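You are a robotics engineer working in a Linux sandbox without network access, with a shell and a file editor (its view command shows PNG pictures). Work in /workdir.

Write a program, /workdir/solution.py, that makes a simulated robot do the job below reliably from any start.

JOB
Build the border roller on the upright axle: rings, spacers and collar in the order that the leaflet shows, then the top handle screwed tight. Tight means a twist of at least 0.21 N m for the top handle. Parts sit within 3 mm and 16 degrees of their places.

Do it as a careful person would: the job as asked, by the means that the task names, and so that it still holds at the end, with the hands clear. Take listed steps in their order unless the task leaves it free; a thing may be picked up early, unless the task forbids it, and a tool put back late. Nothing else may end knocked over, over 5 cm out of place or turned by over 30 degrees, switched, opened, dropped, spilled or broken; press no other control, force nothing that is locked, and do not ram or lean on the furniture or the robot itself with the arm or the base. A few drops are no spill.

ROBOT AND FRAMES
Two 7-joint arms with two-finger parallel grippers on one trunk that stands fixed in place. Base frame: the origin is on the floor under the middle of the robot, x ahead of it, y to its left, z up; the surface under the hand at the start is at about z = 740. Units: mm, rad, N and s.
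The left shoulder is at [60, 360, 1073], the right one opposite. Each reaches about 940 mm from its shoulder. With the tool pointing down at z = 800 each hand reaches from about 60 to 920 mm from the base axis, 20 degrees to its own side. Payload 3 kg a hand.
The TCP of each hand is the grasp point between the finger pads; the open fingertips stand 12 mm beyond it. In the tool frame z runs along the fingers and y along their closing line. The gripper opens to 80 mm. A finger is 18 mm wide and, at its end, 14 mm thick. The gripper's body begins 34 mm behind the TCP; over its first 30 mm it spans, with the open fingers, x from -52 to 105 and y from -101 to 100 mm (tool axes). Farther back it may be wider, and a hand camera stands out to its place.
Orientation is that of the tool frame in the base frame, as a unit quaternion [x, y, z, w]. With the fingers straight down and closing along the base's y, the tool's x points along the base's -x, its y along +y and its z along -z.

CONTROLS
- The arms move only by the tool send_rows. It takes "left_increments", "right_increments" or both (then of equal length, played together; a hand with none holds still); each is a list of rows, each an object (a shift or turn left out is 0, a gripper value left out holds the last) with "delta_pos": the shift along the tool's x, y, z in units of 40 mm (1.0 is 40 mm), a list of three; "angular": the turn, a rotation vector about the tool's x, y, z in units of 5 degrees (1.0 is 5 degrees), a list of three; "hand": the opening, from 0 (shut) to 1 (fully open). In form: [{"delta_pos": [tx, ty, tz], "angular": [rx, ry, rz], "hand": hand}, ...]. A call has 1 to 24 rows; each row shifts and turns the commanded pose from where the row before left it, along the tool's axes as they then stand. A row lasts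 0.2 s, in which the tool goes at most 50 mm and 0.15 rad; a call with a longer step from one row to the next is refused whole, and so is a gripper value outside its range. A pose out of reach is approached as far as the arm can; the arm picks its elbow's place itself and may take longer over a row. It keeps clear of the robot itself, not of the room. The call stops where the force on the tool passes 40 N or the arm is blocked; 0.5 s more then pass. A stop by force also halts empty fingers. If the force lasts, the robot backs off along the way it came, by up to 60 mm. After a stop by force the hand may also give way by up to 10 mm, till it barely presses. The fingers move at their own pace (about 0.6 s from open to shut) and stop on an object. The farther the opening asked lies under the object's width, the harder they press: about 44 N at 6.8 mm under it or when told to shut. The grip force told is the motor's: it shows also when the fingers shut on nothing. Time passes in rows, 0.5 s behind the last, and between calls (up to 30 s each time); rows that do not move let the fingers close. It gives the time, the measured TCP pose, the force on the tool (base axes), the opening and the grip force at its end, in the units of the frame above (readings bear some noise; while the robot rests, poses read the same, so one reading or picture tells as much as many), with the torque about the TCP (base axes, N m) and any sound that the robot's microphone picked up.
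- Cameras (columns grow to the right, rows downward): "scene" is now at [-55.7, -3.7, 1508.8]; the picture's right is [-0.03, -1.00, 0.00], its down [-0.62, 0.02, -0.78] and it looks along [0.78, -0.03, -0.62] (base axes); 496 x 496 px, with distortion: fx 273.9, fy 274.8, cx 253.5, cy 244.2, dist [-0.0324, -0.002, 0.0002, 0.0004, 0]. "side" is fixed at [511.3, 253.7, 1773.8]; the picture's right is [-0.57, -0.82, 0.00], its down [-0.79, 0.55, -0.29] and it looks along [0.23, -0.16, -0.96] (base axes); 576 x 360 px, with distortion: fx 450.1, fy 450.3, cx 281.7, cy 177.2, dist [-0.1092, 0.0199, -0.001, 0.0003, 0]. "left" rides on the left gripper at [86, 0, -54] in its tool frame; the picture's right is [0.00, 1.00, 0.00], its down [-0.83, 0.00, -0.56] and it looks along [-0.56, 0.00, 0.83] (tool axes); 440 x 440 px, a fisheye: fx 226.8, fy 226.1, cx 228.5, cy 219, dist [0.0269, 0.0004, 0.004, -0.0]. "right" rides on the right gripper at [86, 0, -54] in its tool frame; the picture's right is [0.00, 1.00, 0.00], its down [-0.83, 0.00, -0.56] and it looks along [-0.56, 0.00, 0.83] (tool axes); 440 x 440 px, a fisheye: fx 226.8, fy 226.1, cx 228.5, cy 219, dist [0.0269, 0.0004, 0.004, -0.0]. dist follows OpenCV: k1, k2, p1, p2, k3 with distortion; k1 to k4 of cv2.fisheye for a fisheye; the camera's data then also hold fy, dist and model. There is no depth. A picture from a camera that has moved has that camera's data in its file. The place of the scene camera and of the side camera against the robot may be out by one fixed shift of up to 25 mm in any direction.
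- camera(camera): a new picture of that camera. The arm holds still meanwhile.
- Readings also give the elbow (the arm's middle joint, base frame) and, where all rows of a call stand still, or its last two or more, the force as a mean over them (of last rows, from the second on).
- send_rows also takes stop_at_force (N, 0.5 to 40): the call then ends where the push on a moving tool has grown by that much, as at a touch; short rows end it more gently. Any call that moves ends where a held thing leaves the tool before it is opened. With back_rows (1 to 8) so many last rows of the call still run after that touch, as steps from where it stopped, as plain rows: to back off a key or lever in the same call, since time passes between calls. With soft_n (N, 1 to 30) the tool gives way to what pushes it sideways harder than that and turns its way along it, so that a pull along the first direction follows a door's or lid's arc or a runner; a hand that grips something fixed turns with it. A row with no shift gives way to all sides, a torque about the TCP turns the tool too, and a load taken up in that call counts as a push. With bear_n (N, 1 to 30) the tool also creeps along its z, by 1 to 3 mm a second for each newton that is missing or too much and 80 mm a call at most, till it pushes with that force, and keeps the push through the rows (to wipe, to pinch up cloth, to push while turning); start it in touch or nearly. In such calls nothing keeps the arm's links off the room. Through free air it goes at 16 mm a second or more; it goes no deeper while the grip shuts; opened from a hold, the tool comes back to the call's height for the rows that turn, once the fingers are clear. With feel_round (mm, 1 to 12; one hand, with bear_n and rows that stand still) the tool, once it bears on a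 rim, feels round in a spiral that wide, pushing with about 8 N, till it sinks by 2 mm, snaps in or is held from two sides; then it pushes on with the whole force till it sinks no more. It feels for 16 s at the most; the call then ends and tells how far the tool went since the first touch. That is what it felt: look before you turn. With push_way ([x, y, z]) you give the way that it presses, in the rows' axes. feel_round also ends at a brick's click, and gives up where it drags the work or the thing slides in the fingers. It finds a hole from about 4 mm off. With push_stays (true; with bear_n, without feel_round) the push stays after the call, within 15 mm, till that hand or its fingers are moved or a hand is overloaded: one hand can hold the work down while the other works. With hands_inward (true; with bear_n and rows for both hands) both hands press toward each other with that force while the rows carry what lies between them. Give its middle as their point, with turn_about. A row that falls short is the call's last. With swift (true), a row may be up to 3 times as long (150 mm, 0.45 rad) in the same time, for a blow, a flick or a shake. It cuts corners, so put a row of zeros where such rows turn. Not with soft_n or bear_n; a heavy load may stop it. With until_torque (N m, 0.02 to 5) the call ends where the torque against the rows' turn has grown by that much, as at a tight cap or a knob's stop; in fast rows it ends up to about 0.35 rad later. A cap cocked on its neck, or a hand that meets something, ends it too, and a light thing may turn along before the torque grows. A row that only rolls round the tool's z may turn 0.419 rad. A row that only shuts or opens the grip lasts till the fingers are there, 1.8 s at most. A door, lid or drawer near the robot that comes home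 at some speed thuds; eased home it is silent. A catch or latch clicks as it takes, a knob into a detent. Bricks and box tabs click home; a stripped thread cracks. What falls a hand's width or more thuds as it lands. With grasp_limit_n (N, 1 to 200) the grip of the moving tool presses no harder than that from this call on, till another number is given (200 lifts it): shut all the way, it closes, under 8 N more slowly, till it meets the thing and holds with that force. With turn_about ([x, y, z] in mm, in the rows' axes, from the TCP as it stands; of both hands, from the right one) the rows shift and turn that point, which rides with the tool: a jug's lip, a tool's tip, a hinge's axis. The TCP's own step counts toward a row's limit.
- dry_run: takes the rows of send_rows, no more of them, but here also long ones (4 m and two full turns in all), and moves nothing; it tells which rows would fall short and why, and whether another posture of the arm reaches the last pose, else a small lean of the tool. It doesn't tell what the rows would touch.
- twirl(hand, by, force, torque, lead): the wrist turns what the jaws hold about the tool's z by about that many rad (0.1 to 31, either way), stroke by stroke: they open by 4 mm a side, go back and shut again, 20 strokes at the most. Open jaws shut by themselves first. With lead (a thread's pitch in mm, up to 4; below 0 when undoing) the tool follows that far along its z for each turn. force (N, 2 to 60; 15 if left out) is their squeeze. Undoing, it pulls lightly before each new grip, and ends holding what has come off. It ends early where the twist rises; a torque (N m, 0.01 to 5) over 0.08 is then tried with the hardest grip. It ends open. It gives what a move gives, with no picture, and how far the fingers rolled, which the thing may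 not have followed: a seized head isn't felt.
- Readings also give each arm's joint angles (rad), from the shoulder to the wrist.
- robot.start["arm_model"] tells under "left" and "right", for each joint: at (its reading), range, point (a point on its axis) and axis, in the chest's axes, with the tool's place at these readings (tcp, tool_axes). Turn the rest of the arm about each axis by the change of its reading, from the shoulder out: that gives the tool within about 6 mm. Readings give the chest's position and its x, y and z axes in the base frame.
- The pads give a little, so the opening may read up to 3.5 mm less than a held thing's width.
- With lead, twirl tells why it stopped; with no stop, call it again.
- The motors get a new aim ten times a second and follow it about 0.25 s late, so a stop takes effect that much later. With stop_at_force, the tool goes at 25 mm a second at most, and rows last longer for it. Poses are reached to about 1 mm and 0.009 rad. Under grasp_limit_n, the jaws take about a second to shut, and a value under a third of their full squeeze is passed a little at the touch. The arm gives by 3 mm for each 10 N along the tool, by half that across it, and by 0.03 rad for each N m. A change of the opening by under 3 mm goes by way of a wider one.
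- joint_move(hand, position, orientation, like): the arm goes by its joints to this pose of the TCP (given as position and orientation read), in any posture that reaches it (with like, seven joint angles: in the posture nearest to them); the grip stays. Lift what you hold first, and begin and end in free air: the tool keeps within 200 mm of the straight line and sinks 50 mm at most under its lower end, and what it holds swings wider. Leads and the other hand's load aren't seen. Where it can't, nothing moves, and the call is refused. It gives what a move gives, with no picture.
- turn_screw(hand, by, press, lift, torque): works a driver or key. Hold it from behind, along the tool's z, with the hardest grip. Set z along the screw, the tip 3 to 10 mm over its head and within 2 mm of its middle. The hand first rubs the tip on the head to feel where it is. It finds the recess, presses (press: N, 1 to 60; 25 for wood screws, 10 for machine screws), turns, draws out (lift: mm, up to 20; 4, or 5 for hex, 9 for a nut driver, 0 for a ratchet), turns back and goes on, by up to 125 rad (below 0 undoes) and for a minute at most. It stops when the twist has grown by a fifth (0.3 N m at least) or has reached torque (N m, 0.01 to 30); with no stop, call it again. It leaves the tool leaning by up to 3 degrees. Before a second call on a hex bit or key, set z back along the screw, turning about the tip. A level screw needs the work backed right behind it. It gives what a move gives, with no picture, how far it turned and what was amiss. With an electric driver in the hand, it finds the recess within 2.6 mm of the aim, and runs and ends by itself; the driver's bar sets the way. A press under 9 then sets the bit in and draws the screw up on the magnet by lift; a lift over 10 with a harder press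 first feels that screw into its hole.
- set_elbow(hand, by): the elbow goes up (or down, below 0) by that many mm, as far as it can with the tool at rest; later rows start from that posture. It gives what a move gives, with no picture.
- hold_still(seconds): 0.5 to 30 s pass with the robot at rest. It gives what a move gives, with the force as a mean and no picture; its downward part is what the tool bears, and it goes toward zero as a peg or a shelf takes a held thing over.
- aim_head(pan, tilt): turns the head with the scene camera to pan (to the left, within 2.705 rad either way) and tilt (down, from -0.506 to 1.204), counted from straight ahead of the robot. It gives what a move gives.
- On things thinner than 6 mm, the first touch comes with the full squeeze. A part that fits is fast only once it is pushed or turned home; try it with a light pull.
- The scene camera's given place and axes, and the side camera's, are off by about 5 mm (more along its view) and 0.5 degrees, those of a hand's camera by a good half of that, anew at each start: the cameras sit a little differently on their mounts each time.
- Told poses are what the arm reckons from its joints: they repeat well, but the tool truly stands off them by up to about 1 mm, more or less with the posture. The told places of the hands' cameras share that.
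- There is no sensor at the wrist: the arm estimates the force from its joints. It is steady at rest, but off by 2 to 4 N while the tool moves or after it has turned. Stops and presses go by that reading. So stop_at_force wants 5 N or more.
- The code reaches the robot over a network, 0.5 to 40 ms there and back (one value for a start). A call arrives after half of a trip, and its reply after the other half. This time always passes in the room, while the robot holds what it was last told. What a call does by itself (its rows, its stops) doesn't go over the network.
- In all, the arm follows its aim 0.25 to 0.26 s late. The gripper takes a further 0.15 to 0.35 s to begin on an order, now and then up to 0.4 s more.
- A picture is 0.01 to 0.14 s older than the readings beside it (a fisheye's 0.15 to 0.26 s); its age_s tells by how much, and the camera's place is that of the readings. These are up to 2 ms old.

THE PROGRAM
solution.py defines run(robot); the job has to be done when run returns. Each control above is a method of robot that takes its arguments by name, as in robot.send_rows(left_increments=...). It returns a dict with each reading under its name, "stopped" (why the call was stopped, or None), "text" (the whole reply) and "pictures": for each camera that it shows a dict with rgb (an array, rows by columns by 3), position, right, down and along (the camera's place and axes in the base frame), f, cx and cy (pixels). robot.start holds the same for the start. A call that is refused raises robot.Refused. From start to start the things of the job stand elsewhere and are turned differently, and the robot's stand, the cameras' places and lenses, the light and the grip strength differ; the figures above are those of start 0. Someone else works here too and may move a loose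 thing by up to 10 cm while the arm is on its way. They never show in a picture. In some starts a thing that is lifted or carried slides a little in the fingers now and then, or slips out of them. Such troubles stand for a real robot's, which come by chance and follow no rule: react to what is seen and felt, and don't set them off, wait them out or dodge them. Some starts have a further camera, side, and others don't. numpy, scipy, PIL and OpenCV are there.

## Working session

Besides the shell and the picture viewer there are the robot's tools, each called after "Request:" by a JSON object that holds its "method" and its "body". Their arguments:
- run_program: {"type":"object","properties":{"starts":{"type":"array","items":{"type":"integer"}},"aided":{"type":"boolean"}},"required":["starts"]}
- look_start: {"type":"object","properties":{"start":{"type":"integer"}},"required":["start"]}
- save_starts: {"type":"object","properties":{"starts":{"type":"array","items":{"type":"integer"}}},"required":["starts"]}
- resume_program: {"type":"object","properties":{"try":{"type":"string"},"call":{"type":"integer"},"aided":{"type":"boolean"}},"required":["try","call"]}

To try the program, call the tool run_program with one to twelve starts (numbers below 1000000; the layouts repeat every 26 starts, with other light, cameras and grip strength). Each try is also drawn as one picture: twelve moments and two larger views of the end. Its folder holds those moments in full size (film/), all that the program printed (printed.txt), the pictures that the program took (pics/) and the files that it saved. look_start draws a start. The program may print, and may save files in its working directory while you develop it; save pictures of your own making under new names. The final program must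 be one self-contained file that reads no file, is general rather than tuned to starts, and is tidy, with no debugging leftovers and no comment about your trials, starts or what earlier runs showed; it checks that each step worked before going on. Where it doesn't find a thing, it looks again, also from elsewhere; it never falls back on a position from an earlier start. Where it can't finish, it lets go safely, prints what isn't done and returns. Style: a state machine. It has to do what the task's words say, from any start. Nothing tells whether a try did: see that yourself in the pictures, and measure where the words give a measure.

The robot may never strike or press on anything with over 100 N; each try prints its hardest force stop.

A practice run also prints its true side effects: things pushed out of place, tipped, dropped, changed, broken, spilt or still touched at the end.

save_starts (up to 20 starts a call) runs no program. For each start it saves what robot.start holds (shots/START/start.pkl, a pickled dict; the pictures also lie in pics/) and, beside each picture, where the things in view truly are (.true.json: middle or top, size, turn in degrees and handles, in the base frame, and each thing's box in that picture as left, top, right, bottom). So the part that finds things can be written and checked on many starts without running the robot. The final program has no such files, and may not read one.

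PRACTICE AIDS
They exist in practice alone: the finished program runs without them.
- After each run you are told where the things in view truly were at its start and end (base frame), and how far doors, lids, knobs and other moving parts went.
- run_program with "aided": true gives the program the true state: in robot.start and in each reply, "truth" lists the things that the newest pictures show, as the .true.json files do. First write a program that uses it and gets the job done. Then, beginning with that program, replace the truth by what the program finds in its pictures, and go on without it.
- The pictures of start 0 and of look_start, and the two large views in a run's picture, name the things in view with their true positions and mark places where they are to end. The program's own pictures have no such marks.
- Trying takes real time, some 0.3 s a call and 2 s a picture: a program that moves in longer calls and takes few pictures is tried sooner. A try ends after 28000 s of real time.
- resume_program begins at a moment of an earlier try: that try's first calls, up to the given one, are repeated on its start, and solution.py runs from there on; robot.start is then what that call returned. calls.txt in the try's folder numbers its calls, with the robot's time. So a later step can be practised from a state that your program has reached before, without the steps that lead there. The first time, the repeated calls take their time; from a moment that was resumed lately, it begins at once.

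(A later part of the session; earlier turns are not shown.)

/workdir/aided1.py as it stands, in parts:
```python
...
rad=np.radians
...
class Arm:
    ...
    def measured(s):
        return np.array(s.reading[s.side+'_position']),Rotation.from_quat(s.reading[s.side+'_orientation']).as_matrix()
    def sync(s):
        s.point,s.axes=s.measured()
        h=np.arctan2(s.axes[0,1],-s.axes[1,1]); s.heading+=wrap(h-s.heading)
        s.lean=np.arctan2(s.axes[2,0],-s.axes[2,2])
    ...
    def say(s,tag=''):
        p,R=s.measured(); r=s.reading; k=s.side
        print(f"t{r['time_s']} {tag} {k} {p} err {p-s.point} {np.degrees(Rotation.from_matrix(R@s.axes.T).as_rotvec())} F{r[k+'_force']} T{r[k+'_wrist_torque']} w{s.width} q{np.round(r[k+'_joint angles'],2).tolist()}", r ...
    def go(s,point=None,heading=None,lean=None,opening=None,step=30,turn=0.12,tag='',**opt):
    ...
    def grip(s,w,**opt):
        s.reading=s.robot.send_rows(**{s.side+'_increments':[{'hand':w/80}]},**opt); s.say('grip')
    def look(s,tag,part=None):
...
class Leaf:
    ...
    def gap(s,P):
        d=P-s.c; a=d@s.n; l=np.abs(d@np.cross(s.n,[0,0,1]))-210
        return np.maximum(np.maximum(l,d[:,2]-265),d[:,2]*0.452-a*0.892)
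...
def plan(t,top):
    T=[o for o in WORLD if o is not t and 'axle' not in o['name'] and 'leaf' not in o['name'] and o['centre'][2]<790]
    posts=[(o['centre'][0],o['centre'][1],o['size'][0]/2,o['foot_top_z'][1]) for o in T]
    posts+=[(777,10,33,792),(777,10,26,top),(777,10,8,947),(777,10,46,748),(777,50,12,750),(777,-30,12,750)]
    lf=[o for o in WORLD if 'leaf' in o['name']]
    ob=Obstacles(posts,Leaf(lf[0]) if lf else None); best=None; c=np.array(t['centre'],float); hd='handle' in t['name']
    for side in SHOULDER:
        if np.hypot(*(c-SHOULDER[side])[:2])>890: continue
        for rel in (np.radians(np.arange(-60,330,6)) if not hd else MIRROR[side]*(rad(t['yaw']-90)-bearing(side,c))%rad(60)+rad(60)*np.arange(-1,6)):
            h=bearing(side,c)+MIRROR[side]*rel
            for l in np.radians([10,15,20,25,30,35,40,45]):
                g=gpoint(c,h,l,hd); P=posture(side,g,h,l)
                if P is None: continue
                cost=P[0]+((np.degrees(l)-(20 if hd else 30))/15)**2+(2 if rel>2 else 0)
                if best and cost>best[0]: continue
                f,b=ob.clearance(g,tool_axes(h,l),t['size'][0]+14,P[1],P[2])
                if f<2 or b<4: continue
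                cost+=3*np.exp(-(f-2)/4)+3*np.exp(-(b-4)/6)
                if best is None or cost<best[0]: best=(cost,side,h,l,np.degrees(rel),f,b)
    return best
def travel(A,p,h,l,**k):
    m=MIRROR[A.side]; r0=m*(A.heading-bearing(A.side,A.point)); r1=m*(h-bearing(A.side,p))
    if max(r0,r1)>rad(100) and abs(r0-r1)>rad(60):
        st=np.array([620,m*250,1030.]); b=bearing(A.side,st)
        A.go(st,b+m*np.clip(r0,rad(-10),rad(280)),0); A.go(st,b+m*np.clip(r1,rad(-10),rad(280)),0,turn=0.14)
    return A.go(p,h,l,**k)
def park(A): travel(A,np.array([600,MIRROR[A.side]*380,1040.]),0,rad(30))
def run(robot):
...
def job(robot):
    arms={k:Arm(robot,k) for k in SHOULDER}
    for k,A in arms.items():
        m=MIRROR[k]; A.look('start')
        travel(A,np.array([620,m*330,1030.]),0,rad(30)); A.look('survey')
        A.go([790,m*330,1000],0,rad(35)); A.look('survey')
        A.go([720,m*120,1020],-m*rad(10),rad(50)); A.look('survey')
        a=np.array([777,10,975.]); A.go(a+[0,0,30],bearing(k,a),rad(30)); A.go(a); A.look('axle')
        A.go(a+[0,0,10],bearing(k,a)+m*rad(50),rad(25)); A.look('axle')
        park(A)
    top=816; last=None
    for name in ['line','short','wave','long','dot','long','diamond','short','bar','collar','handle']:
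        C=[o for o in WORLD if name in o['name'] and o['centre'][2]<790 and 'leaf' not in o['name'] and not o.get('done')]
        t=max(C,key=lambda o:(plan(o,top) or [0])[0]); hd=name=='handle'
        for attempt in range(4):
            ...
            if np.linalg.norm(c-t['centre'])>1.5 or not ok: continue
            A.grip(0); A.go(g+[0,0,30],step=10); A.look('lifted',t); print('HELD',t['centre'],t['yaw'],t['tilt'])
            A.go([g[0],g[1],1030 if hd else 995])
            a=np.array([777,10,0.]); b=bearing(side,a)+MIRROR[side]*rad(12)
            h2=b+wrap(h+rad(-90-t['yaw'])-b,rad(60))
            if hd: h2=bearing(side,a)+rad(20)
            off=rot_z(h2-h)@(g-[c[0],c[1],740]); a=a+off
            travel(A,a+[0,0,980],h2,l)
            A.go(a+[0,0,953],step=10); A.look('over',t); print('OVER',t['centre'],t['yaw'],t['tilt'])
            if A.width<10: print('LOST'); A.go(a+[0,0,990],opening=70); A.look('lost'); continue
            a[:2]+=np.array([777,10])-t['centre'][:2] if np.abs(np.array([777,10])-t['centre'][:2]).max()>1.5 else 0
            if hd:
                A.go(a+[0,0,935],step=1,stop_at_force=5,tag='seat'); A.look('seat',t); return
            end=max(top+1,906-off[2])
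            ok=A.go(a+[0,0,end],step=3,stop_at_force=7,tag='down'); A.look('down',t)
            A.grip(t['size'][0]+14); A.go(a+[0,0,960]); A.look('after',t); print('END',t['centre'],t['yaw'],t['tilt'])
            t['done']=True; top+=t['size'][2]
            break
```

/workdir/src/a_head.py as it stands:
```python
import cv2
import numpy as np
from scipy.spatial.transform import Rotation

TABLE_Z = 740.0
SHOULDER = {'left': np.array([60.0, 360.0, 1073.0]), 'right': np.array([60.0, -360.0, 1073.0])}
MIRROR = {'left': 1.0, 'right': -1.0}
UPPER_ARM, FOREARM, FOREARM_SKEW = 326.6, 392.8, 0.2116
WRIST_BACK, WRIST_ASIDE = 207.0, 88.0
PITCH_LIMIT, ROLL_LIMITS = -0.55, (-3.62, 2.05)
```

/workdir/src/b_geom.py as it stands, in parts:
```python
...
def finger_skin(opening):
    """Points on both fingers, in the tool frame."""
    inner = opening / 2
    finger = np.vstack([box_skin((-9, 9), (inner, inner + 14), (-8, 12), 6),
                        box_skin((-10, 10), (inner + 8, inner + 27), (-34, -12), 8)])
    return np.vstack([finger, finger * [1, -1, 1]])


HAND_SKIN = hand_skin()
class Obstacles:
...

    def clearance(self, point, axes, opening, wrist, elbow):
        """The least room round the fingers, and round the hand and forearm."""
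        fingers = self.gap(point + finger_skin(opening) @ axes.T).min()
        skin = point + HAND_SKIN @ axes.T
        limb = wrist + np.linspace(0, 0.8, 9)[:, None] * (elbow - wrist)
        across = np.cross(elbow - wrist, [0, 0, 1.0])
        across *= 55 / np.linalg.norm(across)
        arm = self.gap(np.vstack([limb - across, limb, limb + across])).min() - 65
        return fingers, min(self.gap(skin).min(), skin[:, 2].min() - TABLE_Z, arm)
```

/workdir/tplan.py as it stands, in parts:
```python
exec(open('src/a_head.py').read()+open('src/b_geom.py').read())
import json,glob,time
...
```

View /workdir/v/a.png

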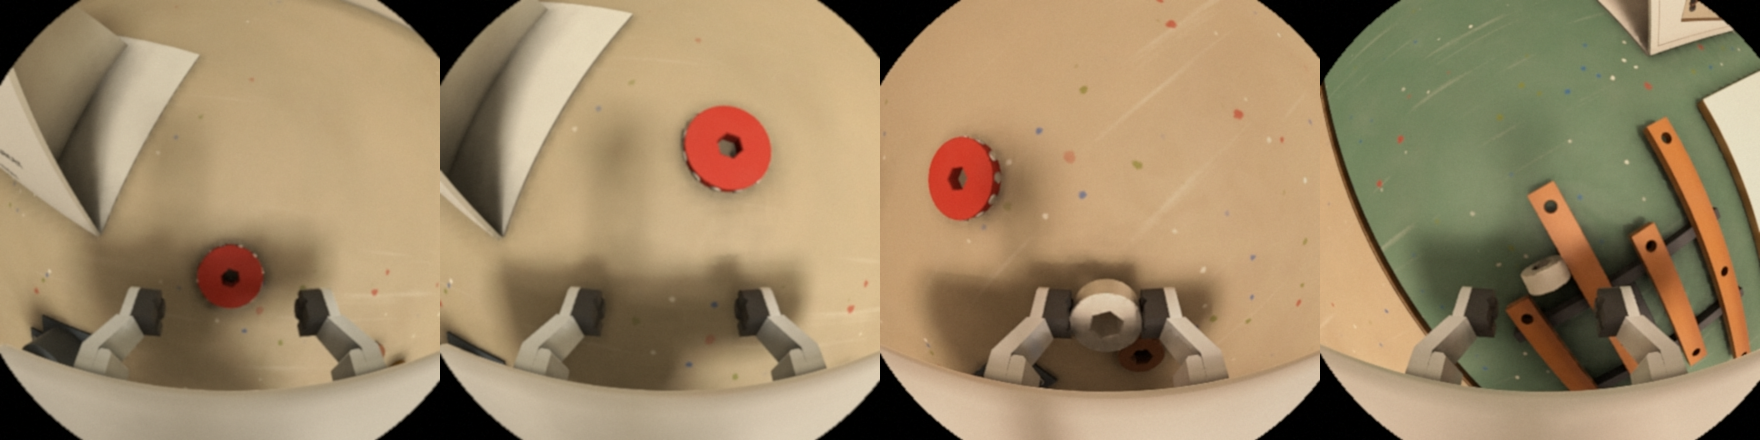

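```bash
cd /workdir; python3 - <<'E'
s=open('src/b_geom.py').read()
old=s[s.index("    def clearance("):]
new='''    def clearance(self, side, point, axes, opening, wrist, elbow):
        """The least room round the fingers, and round the hand and forearm."""
        fingers = self.gap(point + finger_skin(opening) @ axes.T).min()
        skin = point + HAND_SKIN @ axes.T
        limb = wrist + np.linspace(0, 0.8, 9)[:, None] * (elbow - wrist)
        inward = MIRROR[side] * np.cross(wrist - elbow, [0, 0, 1.0])
        inward /= np.linalg.norm(inward)
        arm = self.gap(np.vstack([limb + k * inward for k in (-15, 30, 80)])).min() - 62
        return fingers, min(self.gap(skin).min(), skin[:, 2].min() - TABLE_Z, arm)
'''
open('src/b_geom.py','w').write(s.replace(old,new))
s=open('aided1.py').read()
s=s.replace("ob.clearance(g,","ob.clearance(side,g,")
s=s.replace("LOG=[]\n","""LOG=[]
import builtins
OUT=open('out.txt','w')
def print(*a):
    builtins.print(*a,file=OUT,flush=True)
    if a and a[0] in('MOVED','LOST','SUM'): builtins.print(*a)
""")
s=s.replace("st=np.array([620,m*250,1030.])","st=np.array([700,m*270,1020.])").replace("np.array([600,MIRROR[A.side]*380,1040.]),0,rad(30)","np.array([740,MIRROR[A.side]*400,1020.]),0,rad(20)").replace("np.array([620,m*330,1030.])","np.array([700,m*330,1030.])").replace("A.go([790,m*330,1000]","A.go([820,m*330,1000]").replace("[720,m*120,1020],-m*rad(10),rad(50)","[760,m*140,1020],-m*rad(10),rad(50)")
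s=s.replace("A.look('seat',t); return","A.look('seat',t); screw(A,t); return")
s=s.replace("""print('LOST'); A.go(a+[0,0,990],opening=70); A.look('lost'); continue""","""print('LOST',name,A.reading['time_s']); A.go(a+[0,0,990],opening=70); A.look('lost'); robot.hold_still(seconds=3); A.look('lost'); return""")
s=s.replace("print('OVER',t['centre'],t['yaw'],t['tilt'])","print('OVER',t['centre'],t['yaw'],t['tilt']); (t['tilt']>1 or np.linalg.norm(np.array(t['centre'])-[777,10,953+t['size'][2]/2])>2.6) and print('SUM','slid',name,t['centre'],t['tilt'])")
s+='''
def screw(A,t):
    a=np.array([777,10,0.]); h0=A.heading; k=A.side
    for n in range(45):
        down=A.axes.T@[0,0,-1.]
        rows=[{'angular':(down*2).tolist()}]*6
        A.reading=A.robot.send_rows(**{k+'_increments':rows},bear_n=4,push_way=down.tolist(),until_torque=0.3); A.sync(); A.say('TURN')
        T=[o for o in A.reading['truth'] if 'top handle' in o['name']]
        print('H',n,np.degrees(A.heading-h0),[(o['centre'],o['yaw'],o['tilt']) for o in T])
        if A.reading['stopped']: print('SUM','stop',n,A.reading['stopped'][:200]); print(A.reading['text']); break
        A.grip(40); A.go(heading=h0,turn=0.145); A.grip(0)
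    A.grip(50); A.look('screwed',t); A.go(A.point+[0,0,50]); A.look('end',t)
'''
open('aided1.py','w').write(s)
E
cat src/a_head.py src/b_geom.py aided1.py > solution.py
```

```text
(no output)
```

Request:
{"method": "run_program", "body": {"starts": [2,9], "aided": true}}

```text
start 2: the program crashed; ended at 359 s after 262 calls; force stops 0; side effects: rr handle is still touched; picture: runs/010_start2/film.png
truly, at the start (base frame, mm): line pattern ring middle [808.0, 252.0, 746.0], turned -86.0 degrees; short spacer middle [679.0, -269.0, 744.0], turned -68.0 degrees; wave pattern ring middle [627.0, -74.0, 746.0], turned -60.0 degrees; long spacer middle [670.0, 356.0, 747.0], turned -9.0 degrees; dot pattern ring middle [835.0, -277.0, 746.0], turned -6.0 degrees; long spacer middle [761.0, -99.0, 747.0], turned -38.0 degrees; diamond pattern ring middle [647.0, 143.0, 746.0], turned -7.0 degrees; short spacer middle [862.0, 122.0, 744.0], turned 14.0 degrees; bar pattern ring middle [648.0, 251.0, 746.0], turned 15.0 degrees; brass collar middle [624.0, -258.0, 744.0], turned 91.0 degrees; top handle middle [900.0, -350.0, 773.0], turned 71.0 degrees; roller axle middle [777.0, 10.0, 845.0], turned -90.0 degrees
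truly, at the end (base frame, mm): line pattern ring middle [777.0, 11.0, 822.0], turned -150.0 degrees; short spacer middle [777.0, 11.0, 907.0], turned -30.0 degrees; wave pattern ring middle [777.0, 11.0, 843.0], turned 30.0 degrees; dot pattern ring middle [777.0, 11.0, 869.0], turned 30.0 degrees; long spacer middle [777.0, 11.0, 856.0], turned -30.0 degrees; diamond pattern ring middle [777.0, 10.0, 896.0], turned -90.0 degrees; short spacer middle [777.0, 10.0, 832.0], turned -30.0 degrees; bar pattern ring middle [777.0, 10.0, 917.0], turned -90.0 degrees; brass collar middle [777.0, 10.0, 928.0], turned -150.0 degrees; top handle middle [777.0, 10.0, 971.0], turned 137.0 degrees; roller axle middle [777.0, 11.0, 845.0], turned -90.0 degrees; border roller leaflet middle [1053.0, 206.0, 873.0], turned -73.0 degrees
Traceback (most recent call last):
  File "solution.py", line 219, in run
    try: job(robot)
         ~~~^^^^^^^
  File "solution.py", line 260, in job
    A.go(a+[0,0,935],step=1,stop_at_force=5,tag='seat'); A.look('seat',t); screw(A,t); return
                                                                           ~~~~~^^^^^
  File "solution.py", line 272, in screw
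    A.reading=A.robot.send_rows(**{k+'_increments':rows},bear_n=4,push_way=down.tolist(),until_torque=0.3); A.sync(); A.say('TURN')
              ~~~~~~~~~~~~~~~~~^^^^^^^^^^^^^^^^^^^^^^^^^^^^^^^^^^^^^^^^^^^^^^^^^^^^^^^^^^^^^^^^^^^^^^^^^^^
Refused: row 1 steps farther than a row can; nothing moved

start 9: the program crashed; ended at 348 s after 262 calls; force stops 0; side effects: rr handle is still touched; picture: runs/010_start9/film.png
truly, at the start (base frame, mm): line pattern ring middle [808.0, 261.0, 746.0], turned -103.0 degrees; short spacer middle [599.0, -133.0, 744.0], turned -100.0 degrees; wave pattern ring middle [704.0, -153.0, 746.0], turned -79.0 degrees; long spacer middle [851.0, 335.0, 747.0], turned -20.0 degrees; dot pattern ring middle [798.0, -248.0, 746.0], turned -60.0 degrees; long spacer middle [778.0, -108.0, 747.0], turned 19.0 degrees; diamond pattern ring middle [614.0, 136.0, 746.0], turned 8.0 degrees; short spacer middle [815.0, 115.0, 744.0], turned 42.0 degrees; bar pattern ring middle [681.0, 255.0, 746.0], turned 48.0 degrees; brass collar middle [642.0, -346.0, 744.0], turned 66.0 degrees; top handle middle [745.0, -351.0, 773.0], turned 107.0 degrees; roller axle middle [777.0, 10.0, 845.0], turned -90.0 degrees
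truly, at the end (base frame, mm): line pattern ring middle [777.0, 10.0, 822.0], turned -150.0 degrees; short spacer middle [776.0, 9.0, 907.0], turned -29.0 degrees; wave pattern ring middle [777.0, 10.0, 843.0], turned -30.0 degrees; long spacer middle [777.0, 10.0, 883.0], turned -90.0 degrees; dot pattern ring middle [777.0, 10.0, 870.0], turned 30.0 degrees; long spacer middle [777.0, 10.0, 856.0], turned 30.0 degrees; diamond pattern ring middle [777.0, 10.0, 896.0], turned -90.0 degrees; short spacer middle [777.0, 9.0, 832.0], turned -31.0 degrees; bar pattern ring middle [777.0, 9.0, 917.0], turned -29.0 degrees; brass collar middle [777.0, 9.0, 928.0], turned 150.0 degrees; top handle middle [776.0, 9.0, 971.0], turned -103.0 degrees; roller axle middle [777.0, 10.0, 845.0], turned -90.0 degrees; border roller leaflet middle [1041.0, 241.0, 873.0], turned -77.0 degrees
Traceback (most recent call last):
  File "solution.py", line 219, in run
    try: job(robot)
         ~~~^^^^^^^
  File "solution.py", line 260, in job
    A.go(a+[0,0,935],step=1,stop_at_force=5,tag='seat'); A.look('seat',t); screw(A,t); return
                                                                           ~~~~~^^^^^
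  File "solution.py", line 272, in screw
    A.reading=A.robot.send_rows(**{k+'_increments':rows},bear_n=4,push_way=down.tolist(),until_torque=0.3); A.sync(); A.say('TURN')
              ~~~~~~~~~~~~~~~~~^^^^^^^^^^^^^^^^^^^^^^^^^^^^^^^^^^^^^^^^^^^^^^^^^^^^^^^^^^^^^^^^^^^^^^^^^^^
Refused: row 1 steps farther than a row can; nothing moved
```

```bash
cd /workdir; for d in $(ls -d runs/* | tail -2); do echo $d; grep -E "^H [0-9]|TURN" $d/out.txt | tail -70 | awk 'NR<=6 || NR>40' | sed 's/err.*F\[/F[/; s/ q\[.*\]//' | cut -c1-130 | tail -22; done
```

```text
runs/010_start2
runs/010_start9
```

```bash
cd /workdir; tail -3 runs/010_start2/calls.txt; cat > e4.py <<'E'
def job(robot):
    robot.start=robot.hold_still(seconds=0.5)
    A=Arm(robot,'right'); A.look('x'); h0=A.heading; k=A.side; A.say()
    for n in range(45):
        down=A.axes.T@[0,0,-1.]
        rows=[{'angular':(down*1.5).tolist()}]*8
        A.reading=A.robot.send_rows(**{k+'_increments':rows},bear_n=4,push_way=down.tolist(),until_torque=0.3); A.sync(); A.say('TURN')
        T=[o for o in A.reading['truth'] if 'top handle' in o['name'] or 'axle' in o['name']]
        print('H',n,round(np.degrees(A.heading-h0),1),[(o['centre'],o['yaw'],o['tilt']) for o in T])
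        if A.reading['stopped']: print('SUM','stop',n,A.reading['stopped'][:300]); print(A.reading['text']); break
        A.grip(40); A.go(heading=h0,turn=0.145); A.grip(0)
    A.grip(50); A.look('screwed'); A.go(A.point+[0,0,50]); A.look('end')
E
cat src/a_head.py src/b_geom.py aided1.py e4.py > solution.py
```

```text
259 354.1 s camera
260 358.5 s send_rows
261 358.5 s camera
```

Request:
{"method": "resume_program", "body": {"try": "010_start2", "call": 261, "aided": true}}

```text
start 2: the program ran to its end; ended at 535 s after 107 calls; force stops 0; side effects: none; picture: runs/011_start2/film.png
truly, at the start (base frame, mm): line pattern ring middle [808.0, 252.0, 746.0], turned -86.0 degrees; short spacer middle [679.0, -269.0, 744.0], turned -68.0 degrees; wave pattern ring middle [627.0, -74.0, 746.0], turned -60.0 degrees; long spacer middle [670.0, 356.0, 747.0], turned -9.0 degrees; dot pattern ring middle [835.0, -277.0, 746.0], turned -6.0 degrees; long spacer middle [761.0, -99.0, 747.0], turned -38.0 degrees; diamond pattern ring middle [647.0, 143.0, 746.0], turned -7.0 degrees; short spacer middle [862.0, 122.0, 744.0], turned 14.0 degrees; bar pattern ring middle [648.0, 251.0, 746.0], turned 15.0 degrees; brass collar middle [624.0, -258.0, 744.0], turned 91.0 degrees; top handle middle [900.0, -350.0, 773.0], turned 71.0 degrees; roller axle middle [777.0, 10.0, 845.0], turned -90.0 degrees
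truly, at the end (base frame, mm): line pattern ring middle [777.0, 10.0, 822.0], turned -151.0 degrees; short spacer middle [777.0, 11.0, 907.0], turned -30.0 degrees; wave pattern ring middle [776.0, 11.0, 843.0], turned 30.0 degrees; long spacer middle [776.0, 10.0, 883.0], turned -150.0 degrees; dot pattern ring middle [776.0, 11.0, 870.0], turned 30.0 degrees; long spacer middle [776.0, 11.0, 856.0], turned -30.0 degrees; diamond pattern ring middle [776.0, 10.0, 897.0], turned -90.0 degrees; short spacer middle [777.0, 10.0, 832.0], turned -30.0 degrees; bar pattern ring middle [776.0, 10.0, 918.0], turned -91.0 degrees; brass collar middle [776.0, 10.0, 928.0], turned -151.0 degrees; top handle middle [777.0, 10.0, 966.0], turned 178.0 degrees; roller axle middle [777.0, 10.0, 845.0], turned -90.0 degrees; border roller leaflet middle [1053.0, 206.0, 873.0], turned -73.0 degrees
SUM stop 25 stopped in row 8 (right hand): the torque grew by the amount asked; the commanded pose is now the measured one
```

```bash
cd /workdir; for d in $(ls -d runs/* | tail -1); do echo $d; grep -E "^H [0-9]|TURN" $d/out.txt | sed 's/err.*F\[/F[/; s/ q\[.*\]//' | cut -c1-110 | paste - - | awk 'NR<=40'; done
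```

```text
runs/011_start2
t361.7 TURN right [776.7  10.6 987.5] F[0.3, -1.9, 3.1] T[0.06, -0.06, 0.05] w23.7  	H 0 -59.6 [([777.0, 11.0, 970.0], 77.0, 0), ([777.0, 10.0, 845.0], -92.0, 0)]
t368.2 TURN right [776.8  10.8 984.6] F[1.2, 0.2, 3.2] T[0.17, 0.28, 0.13] w23.7  	H 1 -60.2 [([777.0, 11.0, 970.0], 17.0, 0), ([777.0, 11.0, 845.0], -93.0, 0)]
t376.1 TURN right [777.4  10.6 981.1] F[0.3, -0.7, 3.8] T[0.06, 0.33, 0.08] w23.7  	H 2 -60.2 [([777.0, 11.0, 970.0], -43.0, 0), ([777.0, 10.0, 845.0], -93.0, 0)]
t382.5 TURN right [777.4  10.4 978.2] F[-0.3, -0.6, 3.5] T[-0.13, 0.05, 0.06] w23.7  	H 3 -59.9 [([777.0, 10.0, 970.0], -103.0, 0), ([777.0, 10.0, 845.0], -93.0, 0)]
t389.5 TURN right [776.9  10.5 975.1] F[1.3, 1.2, 3.0] T[0.12, -0.05, -0.05] w23.7  	H 4 -60.0 [([777.0, 10.0, 970.0], -163.0, 0), ([777.0, 10.0, 845.0], -93.0, 0)]
t396.1 TURN right [777.   10.3 973.4] F[2.4, 0.5, 3.6] T[-0.01, 0.32, 0.12] w23.7  	H 5 -60.1 [([777.0, 10.0, 969.0], 137.0, 0), ([777.0, 10.0, 845.0], -93.0, 0)]
t402.4 TURN right [777.   10.2 971.3] F[0.8, -0.9, 4.8] T[0.17, 0.25, 0.15] w23.7  	H 6 -59.7 [([777.0, 10.0, 969.0], 77.0, 0), ([777.0, 10.0, 845.0], -93.0, 0)]
t408.8 TURN right [777.    9.8 969.4] F[0.8, -0.2, 1.3] T[0.23, 0.0, 0.28] w23.7  	H 7 -60.2 [([777.0, 10.0, 969.0], 17.0, 0), ([777.0, 10.0, 845.0], -93.0, 0)]
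t415.3 TURN right [777.7   9.9 967.4] F[0.5, -1.5, 3.3] T[0.3, 0.0, 0.12] w28.5  	H 8 -59.8 [([780.0, 9.0, 969.0], -35.0, 1), ([778.0, 10.0, 845.0], -91.0, 1)]
t422.1 TURN right [777.3   9.8 967. ] F[0.7, -0.1, 1.5] T[-0.05, -0.06, 0.23] w28.5  	H 9 -60.2 [([780.0, 9.0, 969.0], -81.0, 1), ([778.0, 10.0, 845.0], -91.0, 1)]
t428.5 TURN right [776.7   9.9 966.2] F[0.6, 1.5, 3.4] T[0.26, 0.22, -0.08] w28.5  	H 10 -60.2 [([781.0, 9.0, 969.0], -126.0, 1), ([778.0, 10.0, 845.0], -90.0, 1)]
t435.3 TURN right [777.2   9.9 966. ] F[-0.7, 0.2, 4.3] T[0.3, 0.18, 0.19] w28.5  	H 11 -59.7 [([781.0, 9.0, 968.0], -171.0, 1), ([779.0, 10.0, 845.0], -90.0, 1)]
t442.3 TURN right [777.1  10.1 965.8] F[-2.2, -0.2, 5.6] T[0.17, -0.04, 0.15] w28.5  	H 12 -59.9 [([782.0, 9.0, 968.0], 145.0, 1), ([779.0, 10.0, 845.0], -90.0, 1)]
t449.2 TURN right [777.8   8.6 966.2] F[1.2, 0.7, 3.2] T[0.06, 0.28, 0.04] w28.5  	H 13 -59.9 [([780.0, 8.0, 968.0], 99.0, 1), ([778.0, 9.0, 845.0], -90.0, 1)]
t455.6 TURN right [777.2   9.3 965.7] F[-1.4, 2.0, 4.1] T[0.21, -0.28, 0.08] w28.5  	H 14 -60.2 [([781.0, 8.0, 968.0], 53.0, 1), ([778.0, 9.0, 845.0], -90.0, 1)]
t462.1 TURN right [777.    9.7 965.4] F[-1.6, 1.9, 5.3] T[-0.1, 0.14, 0.19] w28.5  	H 15 -59.9 [([782.0, 9.0, 968.0], 10.0, 1), ([779.0, 10.0, 845.0], -90.0, 1)]
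t469.0 TURN right [777.4   9.7 965.3] F[-0.9, -0.2, 3.7] T[0.02, 0.2, 0.01] w28.5  	H 16 -60.0 [([781.0, 9.0, 968.0], -35.0, 1), ([779.0, 10.0, 845.0], -90.0, 1)]
t476.5 TURN right [776.5  10.3 968.1] F[-1.5, -1.1, 3.2] T[0.03, 0.16, 0.27] w23.7  	H 17 -59.9 [([782.0, 9.0, 967.0], -102.0, 1), ([779.0, 10.0, 845.0], -90.0, 1)]
t483.4 TURN right [777.7   9.1 965.6] F[0.7, -0.6, 4.7] T[0.19, 0.2, 0.1] w28.5  	H 18 -60.1 [([780.0, 8.0, 967.0], -170.0, 1), ([778.0, 10.0, 845.0], -90.0, 1)]
t490.1 TURN right [776.4  10.3 967.4] F[-4.2, -0.1, 3.3] T[0.21, -0.04, 0.2] w23.7  	H 19 -59.8 [([782.0, 9.0, 967.0], 136.0, 2), ([779.0, 10.0, 845.0], -90.0, 2)]
t497.6 TURN right [776.6  10.2 967.4] F[-3.7, 0.6, 3.6] T[0.0, -0.01, -0.06] w23.7  	H 20 -59.8 [([782.0, 9.0, 967.0], 77.0, 2), ([779.0, 10.0, 845.0], -90.0, 2)]
t505.4 TURN right [776.5   9.8 967. ] F[-2.5, 1.0, 1.5] T[-0.13, 0.07, 0.03] w23.7  	H 21 -60.3 [([782.0, 9.0, 967.0], 18.0, 1), ([779.0, 10.0, 845.0], -90.0, 1)]
t512.3 TURN right [778.4   9.1 965.8] F[-0.3, -0.6, 3.8] T[-0.04, -0.02, -0.02] w28.5  	H 22 -59.9 [([779.0, 9.0, 966.0], -35.0, 1), ([778.0, 10.0, 845.0], -90.0, 1)]
t519.0 TURN right [778.3   8.6 964.7] F[0.5, -0.2, 2.8] T[-0.21, 0.32, 0.12] w28.5  	H 23 -59.9 [([780.0, 8.0, 966.0], -80.0, 1), ([778.0, 9.0, 845.0], -90.0, 1)]
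t526.2 TURN right [777.6   8.  964.5] F[-0.7, 1.1, 3.4] T[-0.04, -0.04, 0.27] w28.5  	H 24 -60.1 [([780.0, 7.0, 966.0], -126.0, 1), ([778.0, 9.0, 845.0], -90.0, 1)]
t533.1 TURN right [776.4   9.7 965.2] F[-0.5, -1.0, -0.1] T[0.3, 0.0, 0.31] w26.6 stopped in row 8 (right hand	H 25 -59.9 [([781.0, 9.0, 966.0], 178.0, 1), ([779.0, 10.0, 845.0], -90.0, 1)]
```

```bash
cd /workdir
cat > e4.py <<'E'
def job(robot):
    robot.start=robot.hold_still(seconds=0.5)
    A=Arm(robot,'right'); A.look('x'); h0=A.heading; k=A.side; A.say(); l0=A.lean
    p0=A.point.copy()
    def tz(n):
        T=np.array([robot.hold_still(seconds=0.5)['right_wrist_torque'] for _ in range(n)])
        return np.round(T[:,2],2).tolist()
    def H(n):
        T=[o for o in A.reading['truth'] if 'top handle' in o['name'] or 'axle' in o['name']]
        print('H',n,round(np.degrees(np.arctan2(A.measured()[1][0,1],-A.measured()[1][1,1])-h0),1),[(o['centre'],o['yaw'],o['tilt']) for o in T],A.reading['right_wrist_torque'][2],A.width,A.reading.get('heard'),A.reading['stopped'])
    for n in range(23):
        z=p0-[0,0,0.21*n]
        A.go(z-[0,0,0.7],h0-rad(60),l0,turn=0.145,until_torque=0.3); H(n)
        A.grip(38); A.go(z-[0,0,0.21],h0,l0,turn=0.145); A.grip(0)
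    print('H rest',tz(8))
    for n in range(23,27):
        for j in range(1,13):
            A.go(z-[0,0,0.7],h0-rad(5*j),l0,turn=0.05); H(n); print('H  ',tz(2))
            if A.reading.get('heard'): return
        A.grip(38); A.go(z-[0,0,0.21],h0,l0,turn=0.145); A.grip(0); print('H rest',tz(3))
E
cat src/a_head.py src/b_geom.py aided1.py e4.py > solution.py
```

```text
(no output)
```

Request:
{"method": "resume_program", "body": {"try": "010_start2", "call": 261, "aided": true}}

```text
start 2: the program ran to its end; ended at 700 s after 270 calls; force stops 0; side effects: rr handle is still touched; picture: runs/012_start2/film.png
truly, at the start (base frame, mm): line pattern ring middle [808.0, 252.0, 746.0], turned -86.0 degrees; short spacer middle [679.0, -269.0, 744.0], turned -68.0 degrees; wave pattern ring middle [627.0, -74.0, 746.0], turned -60.0 degrees; long spacer middle [670.0, 356.0, 747.0], turned -9.0 degrees; dot pattern ring middle [835.0, -277.0, 746.0], turned -6.0 degrees; long spacer middle [761.0, -99.0, 747.0], turned -38.0 degrees; diamond pattern ring middle [647.0, 143.0, 746.0], turned -7.0 degrees; short spacer middle [862.0, 122.0, 744.0], turned 14.0 degrees; bar pattern ring middle [648.0, 251.0, 746.0], turned 15.0 degrees; brass collar middle [624.0, -258.0, 744.0], turned 91.0 degrees; top handle middle [900.0, -350.0, 773.0], turned 71.0 degrees; roller axle middle [777.0, 10.0, 845.0], turned -90.0 degrees
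truly, at the end (base frame, mm): line pattern ring middle [777.0, 10.0, 822.0], turned -153.0 degrees; short spacer middle [778.0, 10.0, 907.0], turned -36.0 degrees; wave pattern ring middle [777.0, 10.0, 843.0], turned 27.0 degrees; long spacer middle [777.0, 10.0, 883.0], turned -155.0 degrees; dot pattern ring middle [777.0, 10.0, 870.0], turned 26.0 degrees; long spacer middle [777.0, 10.0, 856.0], turned -33.0 degrees; diamond pattern ring middle [778.0, 9.0, 897.0], turned -95.0 degrees; bar pattern ring middle [778.0, 9.0, 918.0], turned -97.0 degrees; brass collar middle [778.0, 9.0, 928.0], turned -158.0 degrees; top handle middle [778.0, 9.0, 966.0], turned 89.0 degrees; roller axle middle [777.0, 10.0, 845.0], turned -92.0 degrees; border roller leaflet middle [1053.0, 206.0, 873.0], turned -73.0 degrees
```

```bash
cd /workdir; for d in $(ls -d runs/* | tail -1); do echo $d; grep -E "^H " $d/out.txt | sed 's/\.0//g; s/None//g' | tr '\n' '~' | sed 's/~H   / /g' | tr '~' '\n' | cut -c1-150 | awk 'NR<3 || NR%4==0 || NR>22'; done
```

```text
runs/012_start2
H 0 -59.9 [([777, 11, 971], 77, 0), ([777, 10, 845], -93, 0)] 02 23.7  
H 1 -59.7 [([777, 10, 970], 17, 0), ([777, 10, 845], -93, 0)] -0.1 23.7  
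H 3 -59.9 [([777, 10, 970], -103, 0), ([777, 10, 845], -93, 0)] -04 23.7  
H 7 -59.6 [([776, 11, 969], 18, 0), ([777, 10, 845], -93, 0)] -0.1 23.7  
H 11 -59.8 [([776, 11, 968], 137, 0), ([777, 10, 845], -93, 0)] 06 23.7  
H 15 -60 [([777, 10, 967], -103, 0), ([777, 10, 845], -93, 0)] 0 23.7  
H 19 -59.9 [([776, 11, 967], 17, 0), ([777, 11, 845], -93, 0)] 0.15 23.7  
H 22 -59.5 [([778, 9, 966], -163, 0), ([777, 10, 845], -92, 0)] -0.16 23.7  
H rest [-02, -01, -01, -02, -01, 0, 0, 0]
H 23 -4.8 [([777, 11, 966], -168, 0), ([777, 11, 845], -93, 0)] -0.16 23.7   [-0.26, -0.23]
H 23 -9.6 [([776, 11, 966], -173, 0), ([777, 10, 845], -93, 0)] -0.18 23.7   [-0.17, -0.17]
H 23 -14.7 [([777, 11, 966], -178, 0), ([777, 10, 845], -93, 0)] 0.18 23.7   [0.17, 0.17]
H 23 -19.6 [([777, 11, 966], 177, 0), ([777, 11, 845], -93, 0)] 01 23.7   [01, 0]
H 23 -24.7 [([777, 11, 966], 172, 0), ([777, 10, 845], -93, 0)] -04 23.7   [02, -01]
H 23 -29.7 [([777, 11, 966], 167, 0), ([777, 10, 845], -93, 0)] -01 23.7   [-04, -04]
H 23 -34.5 [([777, 10, 966], 162, 0), ([777, 10, 845], -93, 0)] 03 23.7   [04, 03]
H 23 -39.6 [([777, 10, 966], 157, 0), ([777, 10, 845], -93, 0)] -03 23.7   [-04, -07]
H 23 -44.4 [([777, 11, 966], 152, 0), ([777, 11, 845], -93, 0)] -07 23.7   [-0.13, -07]
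H 23 -49.4 [([777, 10, 966], 147, 0), ([777, 10, 845], -93, 0)] -09 23.7   [-0.12, -01]
H 23 -54.4 [([777, 11, 966], 142, 0), ([777, 10, 845], -93, 0)] -04 23.7   [03, 04]
H 23 -59.3 [([777, 10, 966], 138, 0), ([777, 10, 845], -93, 0)] 0.18 23.7   [0.18, 0.17]
H rest [-04, -02, -03]
H 24 -5.1 [([781, 13, 966], 133, 2), ([779, 12, 846], -90, 2)] 0.25 23.7   [0.25, 0.18]
H 24 -10.2 [([784, 15, 993], 128, 2), ([780, 13, 873], -91, 2)] -07 23.7   [-02, -01]
H 24 -14.5 [([783, 16, 989], 124, 2), ([780, 13, 869], -92, 2)] 0.34 23.7   [0.35, 0.28]
H 24 -20 [([784, 14, 981], 118, 2), ([780, 12, 861], -91, 2)] 0.37 23.7   [0.33, 0.37]
H 24 -24.9 [([783, 13, 980], 113, 2), ([780, 12, 860], -91, 2)] 0.35 23.7   [0.32, 0.31]
H 24 -29.7 [([784, 13, 980], 109, 2), ([780, 11, 859], -91, 2)] 0.45 23.7   [0.39, 0.35]
H 24 -34.5 [([784, 13, 980], 104, 2), ([780, 11, 859], -91, 2)] 0.6 23.7   [0.5, 0.49]
H 24 -39.3 [([784, 12, 980], 100, 2), ([780, 11, 859], -91, 2)] 0.54 23.7   [0.45, 0.38]
H 24 -44.3 [([784, 11, 980], 97, 2), ([780, 11, 860], -92, 2)] 0.57 24.1   [0.38, 0.34]
H 24 -49.4 [([784, 11, 980], 95, 2), ([780, 11, 860], -92, 2)] 0.62 24.4   [0.5, 0.45]
H 24 -54.3 [([784, 10, 980], 95, 2), ([780, 10, 860], -92, 2)] 0.45 25.2   [0.42, 0.36]
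H 24 -59.5 [([783, 9, 981], 94, 2), ([780, 10, 861], -92, 2)] 0.46 25.9   [0.42, 0.43]
H rest [0, -01, 01]
H 25 -4.7 [([777, 10, 966], 92, 0), ([777, 10, 845], -94, 0)] 0.35 26.6   [0.28, 0.22]
H 25 -9.7 [([777, 10, 966], 91, 0), ([777, 10, 845], -94, 0)] 0.49 26.6   [0.44, 0.34]
H 25 -15.5 [([777, 10, 966], 91, 0), ([777, 10, 845], -94, 0)] 0.36 27   [0.24, 0.23]
H 25 -20.6 [([777, 11, 966], 92, 0), ([777, 11, 845], -93, 0)] -07 27   [-04, -05]
H 25 -25.6 [([777, 11, 966], 92, 0), ([777, 10, 845], -93, 0)] 0.1 26.6   [0.14, 0.12]
H 25 -30.4 [([777, 11, 966], 92, 0), ([777, 11, 845], -93, 0)] -07 25.9   [-05, -03]
H 25 -35.7 [([778, 11, 966], 98, 0), ([778, 11, 845], -87, 0)] -0.37 24.1   [-0.32, -0.28]
H 25 -39.3 [([779, 11, 966], 96, 1), ([778, 10, 845], -89, 1)] -07 23.7   [-0.15, -0.15]
H 25 -44.3 [([779, 11, 966], 92, 0), ([778, 10, 845], -93, 0)] 0.17 23.7   [0.2, 0.22]
H 25 -49.4 [([778, 10, 966], 91, 0), ([777, 10, 845], -94, 0)] 0.67 24.1   [0.53, 0.46]
H 25 -55.1 [([777, 10, 966], 90, 0), ([777, 10, 845], -94, 0)] 0.6 24.8   [0.52, 0.47]
H 25 -59.8 [([777, 10, 966], 90, 0), ([777, 10, 846], -94, 0)] 0.57 25.5   [0.54, 0.51]
H rest [0.11, 0.11, 09]
H 26 -4.4 [([777, 11, 966], 90, 0), ([777, 11, 845], -93, 0)] 0.27 25.9   [0.22, 0.18]
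H 26 -9.6 [([777, 11, 966], 89, 0), ([777, 11, 845], -94, 0)] 0.5 26.6   [0.46, 0.38]
H 26 -15.4 [([777, 10, 966], 89, 0), ([777, 10, 845], -94, 0)] 0.43 27   [0.35, 0.33]
H 26 -20.6 [([777, 11, 966], 89, 0), ([777, 10, 845], -93, 0)] 0.21 27   [0.21, 0.18]
H 26 -25.8 [([777, 11, 966], 89, 0), ([777, 10, 845], -93, 0)] -04 26.6   [-08, -08]
H 26 -30.9 [([777, 10, 966], 89, 0), ([777, 10, 845], -93, 0)] -0.15 26.3   [-0.14, -09]
H 26 -34.9 [([777, 10, 966], 89, 0), ([777, 10, 845], -93, 0)] -03 25.5   [-04, -02]
H 26 -40.2 [([779, 11, 966], 95, 1), ([778, 10, 845], -88, 1)] -0.1 23.7   [-0.11, -0.11]
H 26 -44.9 [([780, 10, 966], 91, 1), ([778, 10, 845], -91, 1)] -03 23.7   [-06, -04]
H 26 -49.1 [([779, 11, 966], 89, 0), ([778, 10, 845], -93, 0)] 0.61 23.7   [0.42, 0.39]
H 26 -54.9 [([778, 10, 966], 88, 0), ([777, 10, 846], -94, 0)] 0.6 24.4   [0.39, 0.39]
H 26 -60 [([778, 10, 966], 88, 0), ([777, 10, 846], -94, 0)] 0.4 25.5   [0.36, 0.31]
H rest [-09, -09, -08]
```

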